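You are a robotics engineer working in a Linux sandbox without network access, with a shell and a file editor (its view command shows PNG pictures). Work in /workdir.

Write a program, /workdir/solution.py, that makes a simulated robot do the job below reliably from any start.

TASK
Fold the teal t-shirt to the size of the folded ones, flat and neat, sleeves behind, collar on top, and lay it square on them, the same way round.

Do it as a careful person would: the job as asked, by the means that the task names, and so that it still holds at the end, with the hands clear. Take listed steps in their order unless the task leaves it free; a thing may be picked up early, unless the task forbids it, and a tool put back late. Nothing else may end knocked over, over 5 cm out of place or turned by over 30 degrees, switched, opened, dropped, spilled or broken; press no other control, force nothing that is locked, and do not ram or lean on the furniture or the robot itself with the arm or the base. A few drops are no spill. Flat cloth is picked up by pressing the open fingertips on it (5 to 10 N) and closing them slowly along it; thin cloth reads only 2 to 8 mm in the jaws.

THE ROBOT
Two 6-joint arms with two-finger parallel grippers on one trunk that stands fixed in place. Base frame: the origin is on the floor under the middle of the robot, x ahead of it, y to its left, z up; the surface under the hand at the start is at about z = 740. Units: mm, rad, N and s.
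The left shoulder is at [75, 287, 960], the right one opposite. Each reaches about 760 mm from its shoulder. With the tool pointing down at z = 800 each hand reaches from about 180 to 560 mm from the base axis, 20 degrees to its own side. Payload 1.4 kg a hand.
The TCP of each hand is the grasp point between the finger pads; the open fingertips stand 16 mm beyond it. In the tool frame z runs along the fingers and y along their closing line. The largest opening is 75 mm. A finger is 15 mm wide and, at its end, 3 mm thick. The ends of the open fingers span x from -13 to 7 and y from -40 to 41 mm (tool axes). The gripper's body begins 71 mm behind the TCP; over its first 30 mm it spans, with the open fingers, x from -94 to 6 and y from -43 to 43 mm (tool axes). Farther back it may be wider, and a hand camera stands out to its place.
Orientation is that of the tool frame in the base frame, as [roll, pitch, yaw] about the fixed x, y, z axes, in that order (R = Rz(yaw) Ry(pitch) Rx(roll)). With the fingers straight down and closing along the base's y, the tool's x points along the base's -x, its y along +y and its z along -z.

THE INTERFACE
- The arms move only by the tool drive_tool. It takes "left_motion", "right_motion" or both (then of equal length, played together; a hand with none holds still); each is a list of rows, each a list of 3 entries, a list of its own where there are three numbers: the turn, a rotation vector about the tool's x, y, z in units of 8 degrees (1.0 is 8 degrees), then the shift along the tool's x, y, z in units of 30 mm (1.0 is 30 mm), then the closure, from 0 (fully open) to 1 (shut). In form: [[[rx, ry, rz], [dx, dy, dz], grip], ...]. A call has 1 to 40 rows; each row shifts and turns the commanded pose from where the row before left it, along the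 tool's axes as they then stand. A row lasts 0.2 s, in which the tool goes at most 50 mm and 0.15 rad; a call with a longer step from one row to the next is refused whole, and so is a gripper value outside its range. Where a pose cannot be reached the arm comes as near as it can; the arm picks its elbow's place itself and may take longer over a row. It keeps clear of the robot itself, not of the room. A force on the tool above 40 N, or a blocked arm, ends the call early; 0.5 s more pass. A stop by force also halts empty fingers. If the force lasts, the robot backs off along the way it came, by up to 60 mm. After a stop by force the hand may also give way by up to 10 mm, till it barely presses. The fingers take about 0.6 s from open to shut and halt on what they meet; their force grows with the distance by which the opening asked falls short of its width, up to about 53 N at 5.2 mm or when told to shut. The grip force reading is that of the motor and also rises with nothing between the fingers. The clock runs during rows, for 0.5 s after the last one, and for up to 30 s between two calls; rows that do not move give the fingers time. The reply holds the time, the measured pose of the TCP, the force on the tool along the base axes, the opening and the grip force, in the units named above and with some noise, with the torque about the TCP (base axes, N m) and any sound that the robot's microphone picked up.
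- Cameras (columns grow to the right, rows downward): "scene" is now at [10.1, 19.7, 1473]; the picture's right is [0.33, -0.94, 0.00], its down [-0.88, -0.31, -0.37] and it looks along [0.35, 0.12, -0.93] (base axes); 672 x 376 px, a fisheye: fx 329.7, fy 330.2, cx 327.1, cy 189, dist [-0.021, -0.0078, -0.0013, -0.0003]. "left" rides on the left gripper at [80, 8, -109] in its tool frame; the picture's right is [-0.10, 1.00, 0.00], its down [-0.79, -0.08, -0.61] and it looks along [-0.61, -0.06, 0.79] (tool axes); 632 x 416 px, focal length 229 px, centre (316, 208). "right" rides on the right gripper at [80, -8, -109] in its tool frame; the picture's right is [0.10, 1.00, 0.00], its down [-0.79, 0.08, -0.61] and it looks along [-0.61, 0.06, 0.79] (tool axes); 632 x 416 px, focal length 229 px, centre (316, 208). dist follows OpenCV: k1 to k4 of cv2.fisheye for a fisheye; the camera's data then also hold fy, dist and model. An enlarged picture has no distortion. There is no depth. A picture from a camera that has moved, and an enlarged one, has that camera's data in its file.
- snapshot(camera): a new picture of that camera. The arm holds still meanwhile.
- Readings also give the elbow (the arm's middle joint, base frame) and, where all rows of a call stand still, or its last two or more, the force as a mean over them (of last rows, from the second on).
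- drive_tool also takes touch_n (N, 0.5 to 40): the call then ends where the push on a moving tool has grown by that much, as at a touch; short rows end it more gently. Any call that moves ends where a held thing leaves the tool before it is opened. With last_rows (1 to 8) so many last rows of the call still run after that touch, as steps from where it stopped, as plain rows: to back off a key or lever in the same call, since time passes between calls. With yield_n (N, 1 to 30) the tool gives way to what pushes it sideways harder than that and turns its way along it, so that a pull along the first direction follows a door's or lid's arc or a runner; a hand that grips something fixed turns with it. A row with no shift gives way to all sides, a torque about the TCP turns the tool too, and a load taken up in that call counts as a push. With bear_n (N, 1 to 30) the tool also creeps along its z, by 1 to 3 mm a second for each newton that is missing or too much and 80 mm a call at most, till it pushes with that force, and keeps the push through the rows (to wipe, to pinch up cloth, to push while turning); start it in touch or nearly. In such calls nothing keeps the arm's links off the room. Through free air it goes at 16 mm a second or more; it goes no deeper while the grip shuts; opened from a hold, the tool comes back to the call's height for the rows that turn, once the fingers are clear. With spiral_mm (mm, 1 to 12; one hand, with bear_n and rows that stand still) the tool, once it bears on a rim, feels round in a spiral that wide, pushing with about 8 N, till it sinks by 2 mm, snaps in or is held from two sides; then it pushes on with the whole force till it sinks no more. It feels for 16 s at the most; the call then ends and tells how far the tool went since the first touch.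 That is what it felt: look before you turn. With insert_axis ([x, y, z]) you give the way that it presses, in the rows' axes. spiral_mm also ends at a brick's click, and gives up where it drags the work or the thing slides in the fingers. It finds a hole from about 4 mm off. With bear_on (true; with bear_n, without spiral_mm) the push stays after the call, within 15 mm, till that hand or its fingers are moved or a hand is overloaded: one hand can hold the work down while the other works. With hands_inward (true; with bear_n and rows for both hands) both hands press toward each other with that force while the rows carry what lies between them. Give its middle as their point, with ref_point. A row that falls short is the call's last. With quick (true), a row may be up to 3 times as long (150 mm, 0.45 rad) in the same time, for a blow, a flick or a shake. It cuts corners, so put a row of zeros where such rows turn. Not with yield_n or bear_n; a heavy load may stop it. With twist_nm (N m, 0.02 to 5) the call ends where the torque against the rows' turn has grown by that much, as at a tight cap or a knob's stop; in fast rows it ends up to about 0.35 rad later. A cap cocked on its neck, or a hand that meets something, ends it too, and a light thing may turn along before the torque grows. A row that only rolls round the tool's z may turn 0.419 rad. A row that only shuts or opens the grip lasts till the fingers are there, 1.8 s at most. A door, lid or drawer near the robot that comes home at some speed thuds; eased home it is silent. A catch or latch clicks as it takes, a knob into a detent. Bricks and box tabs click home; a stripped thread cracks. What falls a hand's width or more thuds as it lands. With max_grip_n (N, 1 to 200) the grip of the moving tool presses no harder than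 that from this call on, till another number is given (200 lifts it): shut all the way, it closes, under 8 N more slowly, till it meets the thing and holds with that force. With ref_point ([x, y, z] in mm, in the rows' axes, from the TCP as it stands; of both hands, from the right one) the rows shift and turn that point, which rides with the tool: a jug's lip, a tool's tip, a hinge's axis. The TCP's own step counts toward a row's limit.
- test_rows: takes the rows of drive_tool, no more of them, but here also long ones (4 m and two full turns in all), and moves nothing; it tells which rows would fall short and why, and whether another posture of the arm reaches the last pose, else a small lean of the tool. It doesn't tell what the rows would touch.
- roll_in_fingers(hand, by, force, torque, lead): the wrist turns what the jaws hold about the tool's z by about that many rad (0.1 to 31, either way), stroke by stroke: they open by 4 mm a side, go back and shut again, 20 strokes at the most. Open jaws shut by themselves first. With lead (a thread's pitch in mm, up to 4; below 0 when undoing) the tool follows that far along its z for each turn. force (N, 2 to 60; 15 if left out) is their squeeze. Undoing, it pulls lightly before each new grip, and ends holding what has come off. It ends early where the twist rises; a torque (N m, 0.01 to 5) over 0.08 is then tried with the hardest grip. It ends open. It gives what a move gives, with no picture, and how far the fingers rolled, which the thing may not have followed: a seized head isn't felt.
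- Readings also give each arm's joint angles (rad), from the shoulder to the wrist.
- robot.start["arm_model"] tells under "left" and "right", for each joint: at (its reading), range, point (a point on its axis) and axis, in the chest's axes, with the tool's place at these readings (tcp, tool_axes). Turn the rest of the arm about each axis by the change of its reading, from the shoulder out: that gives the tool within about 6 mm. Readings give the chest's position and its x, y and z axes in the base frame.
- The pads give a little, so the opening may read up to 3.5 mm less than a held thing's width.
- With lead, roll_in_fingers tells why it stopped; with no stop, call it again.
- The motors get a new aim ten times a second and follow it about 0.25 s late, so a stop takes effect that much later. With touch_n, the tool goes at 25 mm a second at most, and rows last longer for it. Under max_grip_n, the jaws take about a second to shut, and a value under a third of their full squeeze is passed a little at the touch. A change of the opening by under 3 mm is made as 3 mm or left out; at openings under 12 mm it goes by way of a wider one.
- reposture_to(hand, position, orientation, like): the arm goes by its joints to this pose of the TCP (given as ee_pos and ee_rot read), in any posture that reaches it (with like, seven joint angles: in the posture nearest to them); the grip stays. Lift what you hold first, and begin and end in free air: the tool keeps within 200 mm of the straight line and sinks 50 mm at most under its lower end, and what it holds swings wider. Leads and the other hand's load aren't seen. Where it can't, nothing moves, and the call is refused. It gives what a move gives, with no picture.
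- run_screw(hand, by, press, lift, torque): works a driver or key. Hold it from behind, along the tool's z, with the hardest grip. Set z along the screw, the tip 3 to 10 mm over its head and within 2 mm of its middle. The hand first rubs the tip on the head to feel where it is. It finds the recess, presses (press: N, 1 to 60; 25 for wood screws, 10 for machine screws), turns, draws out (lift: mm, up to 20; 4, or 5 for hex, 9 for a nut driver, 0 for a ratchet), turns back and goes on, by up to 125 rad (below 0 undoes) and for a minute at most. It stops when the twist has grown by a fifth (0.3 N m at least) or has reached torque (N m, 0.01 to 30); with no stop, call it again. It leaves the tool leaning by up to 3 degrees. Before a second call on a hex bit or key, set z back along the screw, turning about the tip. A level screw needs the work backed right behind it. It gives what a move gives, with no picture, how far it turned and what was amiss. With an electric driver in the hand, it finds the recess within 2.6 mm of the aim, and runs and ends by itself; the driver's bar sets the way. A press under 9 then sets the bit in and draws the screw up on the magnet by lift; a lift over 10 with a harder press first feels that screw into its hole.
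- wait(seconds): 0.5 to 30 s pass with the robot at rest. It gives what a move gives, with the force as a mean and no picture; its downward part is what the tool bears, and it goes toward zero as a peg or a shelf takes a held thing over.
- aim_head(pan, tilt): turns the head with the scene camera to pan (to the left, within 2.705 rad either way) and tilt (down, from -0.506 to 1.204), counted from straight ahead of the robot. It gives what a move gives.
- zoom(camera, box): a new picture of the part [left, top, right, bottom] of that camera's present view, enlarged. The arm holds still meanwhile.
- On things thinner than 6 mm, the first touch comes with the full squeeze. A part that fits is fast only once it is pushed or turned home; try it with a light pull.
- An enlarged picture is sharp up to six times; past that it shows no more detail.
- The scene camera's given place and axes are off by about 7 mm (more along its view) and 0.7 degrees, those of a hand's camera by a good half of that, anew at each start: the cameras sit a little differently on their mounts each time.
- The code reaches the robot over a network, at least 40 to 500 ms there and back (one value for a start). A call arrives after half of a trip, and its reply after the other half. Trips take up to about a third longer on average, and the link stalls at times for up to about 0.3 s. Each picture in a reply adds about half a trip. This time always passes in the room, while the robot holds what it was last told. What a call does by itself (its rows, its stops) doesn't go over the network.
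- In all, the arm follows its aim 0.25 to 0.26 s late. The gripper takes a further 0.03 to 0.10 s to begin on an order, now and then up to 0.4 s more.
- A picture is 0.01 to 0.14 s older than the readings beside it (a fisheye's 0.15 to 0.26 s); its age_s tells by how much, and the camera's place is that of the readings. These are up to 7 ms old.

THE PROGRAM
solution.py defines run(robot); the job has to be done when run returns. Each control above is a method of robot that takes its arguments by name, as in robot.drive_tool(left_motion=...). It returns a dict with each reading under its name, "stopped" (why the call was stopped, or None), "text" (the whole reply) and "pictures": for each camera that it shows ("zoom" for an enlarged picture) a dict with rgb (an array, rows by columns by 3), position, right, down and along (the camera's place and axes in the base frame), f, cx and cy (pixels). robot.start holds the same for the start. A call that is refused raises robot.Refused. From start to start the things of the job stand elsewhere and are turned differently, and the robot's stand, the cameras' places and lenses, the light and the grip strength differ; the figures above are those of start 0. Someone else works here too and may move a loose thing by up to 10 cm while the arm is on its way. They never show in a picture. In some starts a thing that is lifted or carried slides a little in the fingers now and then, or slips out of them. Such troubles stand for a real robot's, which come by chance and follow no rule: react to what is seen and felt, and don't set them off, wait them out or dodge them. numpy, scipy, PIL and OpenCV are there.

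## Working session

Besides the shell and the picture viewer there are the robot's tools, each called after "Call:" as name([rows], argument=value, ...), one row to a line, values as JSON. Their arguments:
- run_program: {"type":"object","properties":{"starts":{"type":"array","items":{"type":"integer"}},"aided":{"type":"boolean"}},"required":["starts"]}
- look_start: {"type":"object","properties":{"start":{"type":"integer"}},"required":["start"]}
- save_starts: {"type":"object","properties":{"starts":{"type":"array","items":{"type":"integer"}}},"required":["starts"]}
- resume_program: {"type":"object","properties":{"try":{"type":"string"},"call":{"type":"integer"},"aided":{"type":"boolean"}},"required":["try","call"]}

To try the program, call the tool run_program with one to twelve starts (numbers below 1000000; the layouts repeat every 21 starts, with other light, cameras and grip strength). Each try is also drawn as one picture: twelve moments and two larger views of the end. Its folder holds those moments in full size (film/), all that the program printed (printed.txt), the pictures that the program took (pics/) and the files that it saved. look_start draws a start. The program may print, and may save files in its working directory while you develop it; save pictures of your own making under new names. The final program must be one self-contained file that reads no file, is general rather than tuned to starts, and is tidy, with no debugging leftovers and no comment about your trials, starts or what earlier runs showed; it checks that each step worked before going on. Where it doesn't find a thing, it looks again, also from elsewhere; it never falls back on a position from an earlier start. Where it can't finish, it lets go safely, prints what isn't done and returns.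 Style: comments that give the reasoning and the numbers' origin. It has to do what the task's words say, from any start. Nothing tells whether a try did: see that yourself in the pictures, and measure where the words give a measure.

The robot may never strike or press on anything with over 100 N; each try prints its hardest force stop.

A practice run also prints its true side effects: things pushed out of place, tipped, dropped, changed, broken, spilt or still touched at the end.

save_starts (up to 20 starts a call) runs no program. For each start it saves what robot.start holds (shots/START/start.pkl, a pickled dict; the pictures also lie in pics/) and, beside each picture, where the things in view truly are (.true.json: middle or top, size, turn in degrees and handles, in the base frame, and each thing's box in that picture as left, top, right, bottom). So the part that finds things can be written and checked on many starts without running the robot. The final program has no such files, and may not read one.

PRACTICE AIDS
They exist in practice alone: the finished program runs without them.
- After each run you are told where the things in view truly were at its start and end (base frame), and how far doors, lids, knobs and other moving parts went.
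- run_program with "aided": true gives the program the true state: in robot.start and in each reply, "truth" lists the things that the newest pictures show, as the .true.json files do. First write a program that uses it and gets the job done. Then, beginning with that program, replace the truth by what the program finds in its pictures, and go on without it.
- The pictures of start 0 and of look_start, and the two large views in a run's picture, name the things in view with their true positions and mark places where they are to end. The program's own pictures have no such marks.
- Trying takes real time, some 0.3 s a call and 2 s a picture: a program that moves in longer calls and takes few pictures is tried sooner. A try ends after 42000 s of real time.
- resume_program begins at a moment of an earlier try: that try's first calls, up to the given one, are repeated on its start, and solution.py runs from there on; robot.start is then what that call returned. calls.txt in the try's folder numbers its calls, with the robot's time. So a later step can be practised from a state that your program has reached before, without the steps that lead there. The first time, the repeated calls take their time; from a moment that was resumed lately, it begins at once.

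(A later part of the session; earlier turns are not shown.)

```bash
cd /workdir && cat solution.py | head -c 29000
```

```text
"""Folds the teal t-shirt and lays it on the pile of folded ones.

The shirt lies flat on its front, hem toward the robot. The folded ones lie front up with the
collar away from the robot. So the shirt has to be turned over, but not round:

1. Its right side is folded in, with the sleeve.
2. That crease is carried over to the left. This rolls the shirt onto its other side and sleeve
   and leaves a strip, front up.
3. The strip is lifted by its waist, so that it hangs in two halves, and is laid on the pile from
   the far edge toward the robot: the hem's half below, the collar's half on top. It is pulled into
   line with the pile before the hands let go.

Step 3 takes both hands, and the left one doesn't reach far to the right. Where needed, the pile is
slid within its reach first, and is pushed back to its place at the end.

Units are mm, N and degrees. Places are those of a map drawn from the head camera. Each hand is
tied to that map by its own camera, so the head camera's error drops out.
"""
import cv2
import numpy as np
from scipy import ndimage
from scipy.optimize import least_squares, minimize
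from scipy.spatial.transform import Rotation
from scipy.stats import siegelslopes

HANDS = ('left', 'right')
SIDE = {'left': 1, 'right': -1}
UP = np.array([0., 0., 1.])

TABLE = 740.
CLOTH = TABLE + 4       # top of the flat shirt: two plies
PILE_TOP = TABLE + 42   # two folded shirts of 21 mm each
PACKET = PILE_TOP + 13  # height of the outline of the shirt once it lies folded on them


class Trouble(Exception):
    """The job can't go on."""


class Again(Trouble):
    """A step went wrong, but left the shirt so that the step can be begun anew."""


# ---------------------------------------------------------------------------------- geometry

DOWN = np.diag([-1., 1., -1.])  # the tool's axes with the fingers down, closing along y


def attitude(yaw, pitch=0., roll=0.):
    """Tool axes. From DOWN, pitch swings the fingers ahead and roll to the left; yaw turns all."""
    return Rotation.from_euler('ZXY', [yaw, roll, -pitch], degrees=True).as_matrix() @ DOWN


def angles(axes):
    """The inverse of attitude."""
    yaw, roll, pitch = Rotation.from_matrix(axes @ DOWN).as_euler('ZXY', degrees=True)
    return np.array([yaw, -pitch, roll])


def rotvec(matrix):
    return Rotation.from_matrix(matrix).as_rotvec()


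def rotmat(vector):
    return Rotation.from_rotvec(vector).as_matrix()


def fractions(n):
    """n even steps from just after 0 to 1."""
    return np.linspace(0, 1, int(n) + 1)[1:]


def blend(t, span, first, last):
    """Goes from first to last as t runs through the span."""
    return first + (last - first) * np.interp(t, span, (0, 1))


class Frame:
    """A place and a direction on the table: u runs toward a shirt's collar, v to the left."""

    def __init__(self, origin, angle):
        self.origin, self.angle = np.array([origin[0], origin[1], 0.]), angle
        c, s = np.cos(np.radians(angle)), np.sin(np.radians(angle))
        self.u, self.v = np.array([c, s, 0.]), np.array([-s, c, 0.])

    def at(self, u, v, z=0.):
        return self.origin + u * self.u + v * self.v + z * UP

    def local(self, points):
        d = np.asarray(points)[..., :2] - self.origin[:2]
        return np.stack([d @ self.u[:2], d @ self.v[:2]], -1)


def box_frame(points):
    """The middle of the smallest rectangle round the points, with u the axis nearest to ahead."""
    centre, _, angle = cv2.minAreaRect(points.astype(np.float32))
    return Frame(centre, (angle + 45) % 90 - 45)


def far_end(frame, points):
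    """The frame, moved along u to the farthest of the points."""
    return Frame(frame.at(frame.local(points)[:, 0].max(), 0), frame.angle)


# ---------------------------------------------------------------------------------- the arms

TIP = 16.  # the fingertips stand this far beyond the TCP; all poses below are theirs

# From the robot's arm model: each arm's upright first axis, and the lengths of its two long links.
BASE = {'left': np.array([60., 300., 960.]), 'right': np.array([60., -300., 960.])}
UPPER_ARM, FOREARM = 264., 252.2
# Corners of the gripper's body and camera, and the middle of the fingers (tool axes, from the TCP).
BODY = np.array([(x, y, z) for x in (6, -94) for y in (-43, 43) for z in (-71, -101, -130)]
                + [(x, y, z) for x in (65, 95) for y in (-22, 22) for z in (-95, -125)]
                + [(-3, y, -35) for y in (-14, 14)], float)
# Upper front edge of the plate that the arms stand on. It hides the nearest part of the table.
PLATE_X, PLATE_Z = 167., 852.
CRUISE = 850.  # open fingertips pass over the pile with the shirt on it at this height
# Where the arms leave the head camera a clear view of the shirt and the pile.
PARK = {'left': (np.array([290., 440., 880.]), (0, 0, 0)),
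        'right': (np.array([270., -620., 880.]), (-30, 0, 0))}


def margins(hand, tip, axes):
    """How far a pose is from each limit (rad, or 200 mm as one); all are positive if it will do.

    The arm is solved in its own upright plane, with the offsets of the robot's arm model.
    """
    x, z = axes[:, 0], axes[:, 2]
    tcp = tip - TIP * z
    wrist = tcp - 166.3 * z - 44 * x - BASE[hand]
    out = np.array([wrist[0], wrist[1], 0.]) / np.hypot(wrist[0], wrist[1])
    dip = np.arctan2(z @ out, z[2]) % (2 * np.pi)
    r, h = wrist @ out - 74 * np.sin(dip) - 20, wrist[2] - 74 * np.cos(dip)
    span = np.hypot(r, h)
    cosine = (span ** 2 - UPPER_ARM ** 2 - FOREARM ** 2) / (2 * UPPER_ARM * FOREARM)
    elbow = np.arccos(np.clip(cosine, -1, .995))
    shoulder = np.arctan2(r, h) - np.arctan2(FOREARM * np.sin(elbow),
                                             UPPER_ARM + FOREARM * np.cos(elbow))
    bend = dip - shoulder - elbow - np.arctan2(60, 245)
    unrolled = np.cos(dip) * out - np.sin(dip) * UP
    roll = np.arctan2(np.cross(unrolled, x) @ z, unrolled @ x)
    body = tcp + BODY @ axes.T
    dx, dz = body[:, 0] - PLATE_X, body[:, 2] - PLATE_Z
    plate = np.where((dx > 0) & (dz > 0), np.hypot(dx, dz), np.maximum(dx, dz))
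    # The soft joints trail their aim: stay 0.1 rad inside their ranges, 16 mm short of a stretched
    # arm, 24 mm off the plate and 10 mm over the table.
    joints = [(UPPER_ARM + FOREARM - span - 16) / 200, 1.466 - abs(bend), 1.98 - abs(roll)]
    return np.concatenate([joints, (plate - 24) / 200, (body[:-2, 2] - TABLE - 10) / 200])


class Arms:
    """Moves the fingertips along paths on the map.

    A way is a list of (tip, (yaw, pitch, roll), opening): what is wished for. A path is the same
    with axes that the arm can take in place of the angles. An opening of None keeps the grip.
    """

    def __init__(self, robot):
        self.robot, self.state = robot, robot.start
        self.aim = {h: self.reading(h) for h in HANDS}
        self.opening = {h: self.width(h) for h in HANDS}
        # The shift and the turn that take a hand's reading to its true pose on the map.
        self.bias = {h: (np.zeros(3), np.eye(3)) for h in HANDS}

    def call(self, name, **arguments):
        try:
            reply = getattr(self.robot, name)(**arguments)
        except self.robot.Refused as refusal:
            raise Trouble(f'{name} was refused: {refusal}') from refusal
        if 'left_ee_pos' in reply:
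            self.state = reply
        return reply

    def width(self, h):
        return self.state[h + '_gripper_width']

    def holds(self, h):
        """Empty jaws read under 0.5 mm, a pinch of cloth 2 to 8."""
        return self.opening[h] == 0 and self.width(h) > 1

    def reading(self, h):
        axes = Rotation.from_euler('xyz', self.state[h + '_ee_rot']).as_matrix()
        return np.array(self.state[h + '_ee_pos']) + TIP * axes[:, 2], axes

    def on_map(self, h, tip, axes):
        shift, turn = self.bias[h]
        return tip + shift, turn @ axes

    def actual(self, h):
        return self.on_map(h, *self.reading(h))

    def planned(self, h):
        return self.on_map(h, *self.aim[h])

    def forget_tilt(self, h):
        """Drops the parts of the bias that change most from one posture to another."""
        self.bias[h] = (self.bias[h][0] * [1, 1, 0], np.eye(3))

    def touched(self, h, z):
        """The fingertips rest on something whose height is known."""
        shift, turn = self.bias[h]
        self.bias[h] = (shift + UP * (z - self.actual(h)[0][2]), turn)

    def feasible(self, h, tip, wish, weights=(1, 1, 1), guess=None):
        """The angles nearest to the wish with which the hand can be at tip."""
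        wish, weights = np.array(wish, float), np.array(weights) / max(weights)
        shift, turn = self.bias[h]

        def room(change):
            return margins(h, tip - shift, turn.T @ attitude(*(wish + np.degrees(change))))

        if room(np.zeros(3)).min() >= 0:
            return wish
        start = np.zeros(3) if guess is None else np.radians(guess - wish)
        best = minimize(lambda change: weights @ change ** 2, start, method='SLSQP',
                        constraints={'type': 'ineq', 'fun': room}, bounds=[(-1.5, 1.5)] * 3,
                        options={'maxiter': 80, 'ftol': 1e-8})
        return wish + np.degrees(best.x)

    def plan(self, ways, weights=(1, 1, 1)):
        """Turns ways into paths; weights tell how much yaw, pitch and roll matter."""
        paths = {}
        for h, way in ways.items():
            paths[h], guess = [], None
            for tip, wish, opening in way:
                guess = self.feasible(h, tip, wish, weights, guess)
                paths[h].append((tip, attitude(*guess), opening))
        return paths

    def rows(self, paths, step):
        """drive_tool's rows for the paths, in step with each other, and the aim after each row."""
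        last = {h: self.aim[h] for h in paths}
        rows, aims = {h: [] for h in paths}, {h: [] for h in paths}
        for k in range(max(map(len, paths.values()))):
            legs = {}
            for h, path in paths.items():
                tip, axes, opening = path[min(k, len(path) - 1)]
                shift, turn = self.bias[h]
                legs[h] = (tip - shift - last[h][0], rotvec(last[h][1].T @ turn.T @ axes),
                           self.opening[h] if opening is None else opening)
            # A row may turn 0.15 rad at most.
            parts = 1 + int(max(max(np.linalg.norm(move) / step, np.linalg.norm(spin) / .13)
                                for move, spin, _ in legs.values()))
            for h, (move, spin, opening) in legs.items():
                for _ in range(parts):
                    tip, axes = last[h]
                    last[h] = (tip + move / parts, axes @ rotmat(spin / parts))
                    shift = axes.T @ (move / parts - TIP * (last[h][1] - axes)[:, 2])
                    rows[h].append([(spin / parts / np.radians(8)).tolist(), (shift / 30).tolist(),
                                    float(np.clip(1 - opening / 75, 0, 1))])
                    aims[h].append((*last[h], opening))
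        return rows, aims

    def drive(self, paths, step=45., **options):
        """Runs the paths at step mm a row at most; tells whether they were run to their end."""
        rows, aims = self.rows(paths, step)
        for i in range(0, max(map(len, rows.values())), 40):
            motions = {h + '_motion': rows[h][i:i + 40] for h in paths}
            reply = self.call('drive_tool', **motions, **options)
            short = bool(reply['stopped']) or 'out of reach' in reply['text']
            for h in paths:
                tip, axes, self.opening[h] = aims[h][i:i + 40][-1]
                if 'bear_n' in options:
                    # The aim has crept along the fingers, to 0.7 mm a newton beyond the hand.
                    crept = (self.reading(h)[0] - tip) @ axes[:, 2] + .7 * options['bear_n']
                    tip = tip + crept * axes[:, 2]
                # After a stop the robot goes on from where the hand has got to.
                self.aim[h] = self.reading(h) if short else (tip, axes)
            if short:
                return False
        return True

    def must(self, paths, **options):
        if not self.drive(paths, **options):
            raise Again('a move was cut short')

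    def stay(self, openings, **options):
        """Works the fingers through a list of openings for each hand, where the hand stands."""
        paths = {h: [(*self.planned(h), w) for w in ws] for h, ws in openings.items()}
        return self.drive(paths, **options)

    def unstretched(self, h, tip, axes, opening, weights):
        """The same pose, unless it is out of reach: then with the hand pointing farther out."""
        shift, turn = self.bias[h]
        if margins(h, tip - shift, turn.T @ axes)[0] < -.01:
            axes = attitude(*self.feasible(h, tip, angles(axes), weights))
        return tip, axes, opening

    def settle(self, paths, weights=(1, 1, 1), tolerance=2.5, tries=2, mask=(1, 1, 1)):
        """Aims beyond the paths' ends by as much as the soft joints have fallen short of them."""
        for _ in range(tries):
            nudges = {}
            for h, path in paths.items():
                (tip, axes), (aim, aim_axes) = self.actual(h), self.planned(h)
                miss, skew = (path[-1][0] - tip) * mask, rotvec(path[-1][1] @ axes.T)
                if np.linalg.norm(miss) > tolerance or np.linalg.norm(skew) > .02:
                    turned = rotmat(skew) @ aim_axes
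                    nudges[h] = [self.unstretched(h, aim + miss, turned, None, weights)]
            if not nudges:
                return
            self.drive(nudges)

    def track(self, paths, weights, parts=1):
        """Runs the paths in parts, aiming each higher by the sag that it begins with.

        Most of the sag is the arm's weight and lasts. What the hand lags sideways is mostly
        friction, which turns with the motion, so only half of that is made up for.
        """
        ends = np.linspace(0, len(paths['left']), parts + 1).astype(int)
        old = None
        for first, last in zip(ends, ends[1:]):
            new = {h: np.clip(self.planned(h)[0] - self.actual(h)[0], -45, 45) * [.5, .5, 1]
                   for h in paths}
            old, ramp = old or new, min(3, last - first)
            self.must({h: [self.unstretched(h, tip + old[h] + (new[h] - old[h]) * min(1, k / ramp),
                                            axes, opening, weights)
                           for k, (tip, axes, opening) in enumerate(path[first:last], 1)]
                       for h, path in paths.items()})
            old = new

    def travel(self, goals):
        """Takes empty hands to (tip, angles, opening): high up, on an arc round each arm's base."""
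        ways = {}
        for h, (tip, wish, opening) in goals.items():
            start, axes = self.planned(h)
            first, ways[h] = angles(axes), []
            ends = np.array([complex(*(p - BASE[h])[:2]) for p in (start, tip)])
            distance = abs(ends[1] - ends[0])
            if distance <= 70:
                continue
            if start[2] < CRUISE - 20:
                ways[h].append((np.array([*start[:2], CRUISE]), first, None))
            for t in fractions(1 + distance // 80):
                radius, bearing, z = (np.interp(t, (0, 1), pair) for pair in (
                    abs(ends), np.angle(ends), np.maximum([start[2], tip[2]], CRUISE)))
                point = Frame(BASE[h], np.degrees(bearing)).at(radius, 0, z)
                ways[h].append((point, first + (np.array(wish) - first) * t, opening))
        arcs, ends = self.plan(ways), self.plan({h: [goal] for h, goal in goals.items()})
        self.must({h: arcs[h] + ends[h] for h in goals})

    def park(self, hands=HANDS):
        self.travel({h: (*PARK[h], None) for h in hands})


# ---------------------------------------------------------------------------------- seeing

MAP_X, MAP_Y = np.arange(100., 900.), np.arange(-750., 650.)  # the table, at 1 mm a pixel


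def project(camera, points):
    d = np.asarray(points, float) - camera['position']
    x, y, z = d @ camera['right'], d @ camera['down'], d @ camera['along']
    if camera.get('model') == 'fisheye':
        r = np.hypot(x, y) + 1e-9
        t = np.arctan2(r, z)
        t = t * np.polyval([*camera['dist'][::-1], 1], t ** 2)
        x, y = camera['f'] * t * x / r, camera['fy'] * t * y / r
    else:
        x, y = camera['f'] * x / z, camera['f'] * y / z
    return np.stack([camera['cx'] + x, camera['cy'] + y], -1)


def sightlines(camera, pixels):
    x, y = ((pixels - [camera['cx'], camera['cy']]) / camera['f']).T
    rays = camera['along'] + np.outer(x, camera['right']) + np.outer(y, camera['down'])
    return rays / np.linalg.norm(rays, axis=1)[:, None]


def top_view(camera, z):
    """The picture redrawn on the map, as if all in it lay at height z."""
    x, y = np.meshgrid(MAP_X, MAP_Y, indexing='ij')
    pixels = project(camera, np.stack([x, y, np.full_like(x, z)], -1)).astype(np.float32)
    return cv2.remap(camera['rgb'], pixels[..., 0], pixels[..., 1], cv2.INTER_LINEAR)


def map_points(pixels):
    return pixels[:, ::-1] + [MAP_X[0], MAP_Y[0]]


def morph(mask, operation, size):
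    return cv2.morphologyEx(mask.astype(np.uint8), operation, np.ones((size, size), np.uint8))


def rims(mask, least_area):
    """The borders of the patches in a mask, largest first."""
    found = cv2.findContours(mask, cv2.RETR_EXTERNAL, cv2.CHAIN_APPROX_NONE)[0]
    return [rim[:, 0] for rim in sorted(found, key=cv2.contourArea, reverse=True)
            if cv2.contourArea(rim) > least_area]


def teal_mask(rgb):
    """Where the shirt is, and where no dark part of the robot is near that may hide its edge.

    Colours are taken relative to the table's, the brightest red in view, so that the light and
    the camera's cast drop out.
    """
    smooth = cv2.GaussianBlur(rgb, (3, 3), 0).astype(np.float32)
    red, cool = smooth[..., 0], smooth[..., 1:].mean(2)
    table = red > .75 * np.percentile(red[red > 0], 90)
    teal = cool > 1.36 * np.median(cool[table] / red[table]) * red + 3
    dark = morph(~teal & (red < .42 * np.median(red[table])), cv2.MORPH_OPEN, 5)
    # The shadow along a thick edge is as dark as the robot, but nowhere as wide.
    patches = cv2.connectedComponents(dark)[1]
    robot = np.isin(patches, patches[morph(dark, cv2.MORPH_ERODE, 25) > 0])
    return morph(teal, cv2.MORPH_OPEN, 3), morph(robot, cv2.MORPH_DILATE, 15) == 0


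def yellow_mask(rgb):
    return rgb[..., 2] < .52 * rgb[..., 0]


def yellow_spots(rgb):
    """Middles of patches that may be the sun printed on the shirt's front, largest first."""
    yellow = morph(yellow_mask(rgb), cv2.MORPH_OPEN, 5)
    _, _, stats, centres = cv2.connectedComponentsWithStats(yellow)
    area = stats[:, cv2.CC_STAT_AREA]
    return np.array([centres[k] for k in np.argsort(-area) if 220 < area[k] < 6000]).reshape(-1, 2)


class Outline:
    """The teal shirt on the map. Its edge lies at height z, give or take half its thickness."""

    def __init__(self, camera, z, thickness):
        self.heights = (z - thickness / 2, z + thickness / 2)
        self.view = top_view(camera, z)
        mask, clear = teal_mask(self.view)
        found = rims(morph(mask, cv2.MORPH_CLOSE, 5), 8000)  # a fifth of a folded shirt
        if not found:
            raise Again("the teal shirt isn't in view")
        rim = found[0]
        self.points, self.clear = map_points(rim), clear[rim[:, 1], rim[:, 0]]
        mask = cv2.fillPoly(np.zeros_like(mask), [rim], 1)
        outside, inside = (cv2.distanceTransform(m, cv2.DIST_L2, 5) for m in (1 - mask, mask))
        self.field = ndimage.gaussian_filter(outside - inside, 1.5)
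        spots = map_points(yellow_spots(top_view(camera, self.heights[1])))
        self.sun = spots[self.distance(spots) < -40][:1]  # empty while the back is up

    def distance(self, points):
        """From the edge; negative inside."""
        where = [points[:, 0] - MAP_X[0], points[:, 1] - MAP_Y[0]]
        return ndimage.map_coordinates(self.field, where, order=1, mode='nearest')

    def across(self, frame, u):
        """v of the right and of the left edge at u."""
        uv = frame.local(self.points)
        row = uv[abs(uv[:, 0] - u) < 8, 1]
        if not len(row):
            raise Again("the shirt doesn't lie as this step needs it")
        return np.array([row.min(), row.max()])


def find_pile(camera):
    """The frame and the (length, width) of the white shirt on top of the pile, or None."""
    view = cv2.GaussianBlur(top_view(camera, PILE_TOP - 9), (5, 5), 0).astype(np.float32) + 1
    red, blueness = view[..., 0], view[..., 2] / view[..., 0]
    table = red > .75 * np.percentile(red[red > 5], 90)
    white = (blueness > 1.11 * np.median(blueness[table])) & (red > .55 * np.median(red[table]))
    best, best_fill = None, .8  # the robot's white arms don't fill a rectangle of that size
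    for rim in rims(morph(morph(white, cv2.MORPH_CLOSE, 5), cv2.MORPH_OPEN, 15), 15000):
        frame = box_frame(map_points(rim))
        size = np.ptp(frame.local(map_points(rim)), axis=0)
        fill = cv2.contourArea(rim) / size.prod()
        if 150 < size.min() and size.max() < 290 and fill > best_fill:
            # The white patch lacks the rounded, shaded rim (6 mm) and is 1.5 degrees askew.
            best, best_fill = (Frame(frame.origin, frame.angle - 1.5), size + 12), fill
    return best


def register(camera, tip, outline, bias):
    """A hand's bias: what lays the shirt's edge, as its camera sees it, onto the outline.

    Gives None if the two don't match.
    """
    mask, clear = teal_mask(camera['rgb'])
    # Seen from low down, the sun's rays may touch the edge. Their border isn't the shirt's.
    clear &= morph(morph(yellow_mask(camera['rgb']), cv2.MORPH_OPEN, 2), cv2.MORPH_DILATE, 13) == 0
    edge = np.vstack([np.zeros((0, 2), int), *rims(mask, 200)])
    in_picture = (edge > 2).all(1) & (edge < np.array(mask.shape[::-1]) - 3).all(1)
    rays = sightlines(camera, edge[in_picture & clear[edge[:, 1], edge[:, 0]]][::3])

    def cast(x, rays, z):
        turn = rotmat(x[3:])
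        eye, rays = tip + turn @ (camera['position'] - tip) + x[:3], rays @ turn.T
        reach = (z - eye[2]) / np.minimum(rays[:, 2], -.05)
        return eye + rays * reach[:, None], reach, -rays[:, 2]

    x = np.concatenate([bias[0], rotvec(bias[1])])
    ground, reach, steep = cast(x, rays, outline.heights[0])
    use = (ground[:, 0] > PLATE_X + 38) & (steep > .15)  # the map ends behind the plate
    if use.sum() < 30:
        return None
    # A pixel covers more of the table the farther off it is and the flatter it is seen.
    blur = (reach / camera['f'] + np.ptp(outline.heights) / 8) / np.maximum(steep, .1)
    rays, sigma = rays[use], .7 + blur[use]

    def gaps(x):
        return np.minimum(*(outline.distance(cast(x, rays, z)[0]) for z in outline.heights)) / sigma

    # A strip's long, straight edges say little about u. The sun does.
    suns = sightlines(camera, yellow_spots(camera['rgb']))
    if len(outline.sun):
        off = cast(x, suns, outline.heights[1])[0][:, :2] - outline.sun
        suns = suns[np.linalg.norm(off, axis=1) < 60]
    suns = suns[:len(outline.sun)]

    def residuals(x, weights):
        sun = (cast(x, suns, outline.heights[1])[0][:, :2] - outline.sun[:len(suns)]) / [1.5, 7]
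        return np.concatenate([gaps(x) * weights, sun.ravel(), (x - [0, 0, 3, 0, 0, 0]) / spread])

    spread = np.array([15, 15, 5, .05, .05, .05])  # how far the readings are off, mm and rad
    share = np.sqrt(40 / max(len(rays), 120))      # neighbouring pixels err alike
    for scale in (30, 10, 3, 1.5, 1):              # stray points count less and less
        x = least_squares(residuals, x, args=(share / np.hypot(1, gaps(x) / scale),),
                          x_scale=spread, jac='3-point', max_nfev=15).x
    if np.median(abs(gaps(x))) > 1.2 or np.hypot(*x[:2]) > 50:
        return None
    return x[:3], rotmat(x[3:])


def flat_frame(outline, side, half_width):
    """The frame at the middle of the hem, found from the side seam on the left (1) or right (-1)."""
    p = outline.points
    corner = p[np.argmax(p @ [-1, side])]
    d = p - corner
    seam = p[(15 < d[:, 0]) & (d[:, 0] < 200) & (abs(d[:, 1]) < 70)]  # up to below the sleeve
    if len(seam) < 100:
        raise Again("the shirt's side seam isn't found")
    dx, dy, x, y = cv2.fitLine(seam.astype(np.float32), cv2.DIST_HUBER, 0, .01, .01).ravel()
    frame = Frame((x, y), np.degrees(np.arctan(dy / dx)))
    return Frame(frame.at(frame.local(corner)[0], -side * half_width), frame.angle)


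def strip_frame(outline):
    """The frame at the middle of the strip's collar end, along its middle line."""
    frame = box_frame(outline.points)
    for _ in range(2):
        u = frame.local(outline.points)[:, 0]
        us = np.linspace(u.min() + 30, u.max() - 60, 12)
        slope, v = siegelslopes([outline.across(frame, u).mean() for u in us], us)
        frame = Frame(frame.at(0, v), frame.angle + np.degrees(slope))
    return far_end(frame, outline.points)


def packet_middle(outline, pile, length, width):
    """(u, v) of the folded shirt on the pile, while the hands hide its near end and left edge.

    A box with round corners is fitted to what shows of the collar end. The shoulders lie 13 mm
    short of the collar's points.
    """
    uv = pile.local(outline.points[outline.clear])
    if len(uv) < 100:
        raise Again("too little of the shirt is in view")
    top = uv[:, 0].max()
    uv = uv[uv[:, 0] > top - .55 * length][::2]  # nearer, the cloth rises to the hands
    shoulders, radius = length / 2 - 13, 20

    def gaps(x):
        u, v = (uv - x[:2]).T
        out = np.array([u - shoulders, abs(v) - x[2]]) + radius
        gap = np.hypot(*np.maximum(out, 0)) + np.minimum(out.max(0), 0) - radius
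        return np.append(gap, np.full(12, (x[2] - width / 2) / 2))

    x = [top - length / 2, uv[:, 1].min() + width / 2, width / 2]
    least = [-np.inf, -np.inf, width / 2 - 4]  # an arm over the edge must not pass for the edge
    for scale in (12, 5):
        x = least_squares(gaps, x, loss='cauchy', f_scale=scale, bounds=(least, np.inf)).x
    return x[:2]


def pleated(camera, middle):
    """Whether the right hand, on the laid shirt's fold, sees a pleat run from the sun to the collar.

    The collar is to the right in that picture, and a millimetre is about 1.3 pixels. The pleat's
    groove is a thin line, a fifth darker than the cloth on both sides; grain gives 25 pixels at most.
    """
    rgb = camera['rgb']
    spots = yellow_spots(rgb)
    if not len(spots):
        return False
    column, row = spots[np.linalg.norm(spots - project(camera, middle), axis=1).argmin()].astype(int)
    green = cv2.GaussianBlur(rgb[..., 1], (3, 3), 0)
    line = green < .8 * cv2.morphologyEx(green, cv2.MORPH_CLOSE, np.ones((13, 1), np.uint8))
    line &= morph(teal_mask(rgb)[0], cv2.MORPH_ERODE, 5) > 0  # between two rays it is darker too
    return line[max(row - 60, 0):row + 60, column + 12:column + 80].sum() > 50


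# ---------------------------------------------------------------------------------- the job

HEAD_POSES = ((0., 1.1), (-.3, 1.1), (.3, 1.))  # pan and tilt; the first shows the whole table
FLARE = 18.  # the strip comes to lie this much wider at the shoulders once it has hung
# At the waist the jaws close along the strip. Their pitch keeps the two grippers apart; the left
# one needs more, since both cameras stand out to the left.
WAIST_PITCH = {'left': 34, 'right': -15}
SPREAD = 12.  # each hand aims this much farther out than it came down, to keep the fold taut
# The trim of the hanging strip: the left and the right hand's splay, and how much higher and how
# much nearer to the robot the left hand is than the right. Splay is further outward pitch. It swings
# a hanging side inward, so that it doesn't flare; too much of it makes flutes.
TRIM = np.array([16., 13., 0., 0.])
LOOSE_ROLL = (1, 1, .1)  # a hanging shirt doesn't mind how far the hands point ahead
LEVEL = (5, 1, 30)       # both fingertips have to touch


class Job:
    def __init__(self, robot):
        self.arms = Arms(robot)
        self.scene = self.shirt = None          # the head camera's picture; the shirt's outline
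        self.pile = self.pile_size = None
        self.home = None                        # the frame at the pile's far edge, before it is moved
        self.plate_x = None                     # the plate's edge on the map
        self.hem_x = None                       # the nearest that the hem may lie to the robot
        self.half_width = self.strip_width = None
        self.on_pile = False
        self.wary = True                        # whether to begin anew if the shirt seems moved

    # ------------------------------------------------------------------------------ looking

    def enlarged(self, points):
        """A
```

```bash
cd /workdir && grep -niE "trial|start [0-9]|earlier run|practice|debug|TODO|try [0-9]|tries" solution.py; grep -n "print(" solution.py; tail -n 75 solution.py; ls runs | tail -n 13
```

```text
290:    def settle(self, paths, weights=(1, 1, 1), tolerance=2.5, tries=2, mask=(1, 1, 1)):
292:        for _ in range(tries):
710:        todo, landed = list(spots), {}
711:        for h in todo:
714:            tips = {h: np.array([*spots[h][0][:2], z]) + 5 * attempt * spots[h][2] for h in todo}
715:            over = {h: tips[h] + 55 * UP for h in todo}
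717:                         for h in todo})
719:            for h in todo:
727:            arms.stay({h: [opening] * 6 for h in todo}, bear_n=force + attempt)
728:            landed.update({h: arms.actual(h)[0] for h in todo})
730:            steps = {h: [*np.arange(opening - 3.3, 0, -3.3), 0, 0, 0] for h in todo}
736:                         + [*np.arange(arms.width(h) - 4, 9, -4), 0, 0] for h in todo}
737:            for h in todo:
739:            todo = [h for h in todo if not enough <= arms.width(h) < 14]
740:            if not todo:
743:                           for rise, w in ((8, 0), (16, opening), (30, opening))] for h in todo})
835:        arms.settle(drag, tolerance=6, tries=1)
841:        arms.settle(over, tries=1)
1078:            arms.settle(ends, tolerance=3, tries=1)
1120:        arms.settle(low, (10, 1, 3), tolerance=5, tries=1, mask=(1, 1, 0))
1189:        for tries_left in (2, 1, 0):
1190:            self.wary = tries_left > 0
1194:                if self.on_pile or not tries_left:
1037:            print('The shirt lies with a pleat; laying it anew.')
1180:        print(f'Folded to {np.ptp(uv, axis=0).round()} mm on a pile of {self.pile_size.round()} mm;'
1196:                print(f'Beginning a step anew: {why}.')
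1224:    print('Not done: ' + '; '.join(undone) + '.' if undone else 'Done.')
            # The shirt hides the pile now, so the shirt tells how far the pile has gone.
            points = self.look_on_pile().points
            return far_end(box_frame(points), points)

        for _ in range(4 * self.on_pile):
            pile = self.pile
            u, v = pile.local(goal)
            if np.linalg.norm(pile.origin - home.origin) < 30 or min(u, v) > -9:
                break
            # A push may go 12 degrees off square and turn the pile by a degree in 15 mm.
            from_left, far = v < u, -min(u, v)
            u, v = np.clip([u, v], [-far, -.22 * far][::-1 if from_left else 1], .22 * far)
            shift = pile.at(u, v) - pile.origin
            turn = np.clip(home.angle - pile.angle, -far / 15, far / 15)
            before = shirt_end()
            self.push_pile(from_left, shift, turn)
            self.pile = Frame(pile.origin + shift, pile.angle + turn)
            after = shirt_end()
            self.pile = Frame(after.at(*before.local(pile.origin)),
                              pile.angle + after.angle - before.angle)
        return np.linalg.norm(self.pile.origin - home.origin) < 45

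    # ------------------------------------------------------------------------------ the whole

    def faults(self):
        """What the head camera shows to be amiss with the shirt on the pile."""
        shirt = self.look_on_pile()
        uv = self.pile.local(shirt.points)
        edges = np.array([-uv.min(0), uv.max(0)]) - self.pile_size / 2
        oversize = edges.sum(0)
        print(f'Folded to {np.ptp(uv, axis=0).round()} mm on a pile of {self.pile_size.round()} mm;'
              f' near, right, far and left edge stand out by {edges.ravel().round()} mm.')
        found = {"the shirt's front isn't on top": not len(shirt.sun),
                 "the shirt isn't within 25 mm of the pile's size": abs(oversize).max() > 25,
                 "the shirt isn't within 25 mm of the pile's edges": abs(edges).max() > 25}
        return [fault for fault, there in found.items() if there]

    def attempt(self, step, trail):
        """Does a step, up to three times. Each step looks afresh at how things lie."""
        for tries_left in (2, 1, 0):
            self.wary = tries_left > 0
            try:
                return step()
            except Again as why:
                if self.on_pile or not tries_left:
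                    raise
                print(f'Beginning a step anew: {why}.')
                self.let_go(np.array(trail))


def run(robot):
    job = Job(robot)
    to_right, to_robot = (0, -1, 0), (-.5, 0, 0)
    steps = [('find the shirt and the pile', job.survey, to_right),
             ('fold in the first side', job.fold_side, to_right),
             ('fold under the second side', job.roll_over, to_right),
             ('bring the pile within reach', job.fetch_pile, to_right),
             ('fold the shirt in half onto the pile', job.lay, to_robot)]
    undone = []
    for k, (_, step, trail) in enumerate(steps):
        try:
            job.attempt(step, trail)
        except Trouble as why:
            undone.append(f"{', '.join(name for name, _, _ in steps[k:])} ({why})")
            break
    try:
        if undone:
            job.let_go()
        else:
            undone += job.faults()
        if not job.attempt(job.return_pile, to_right):
            undone.append("the pile isn't back in its place")
    except Trouble as why:
        undone.append(f'tidying up ({why})')
    print('Not done: ' + '; '.join(undone) + '.' if undone else 'Done.')
058_start1022
059_start1029
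059_start1030
059_start1032
059_start1034
059_start1036
059_start1037
059_start1039
059_start1041
059_start1042
059_start1044
059_start1047
059_start1048
```

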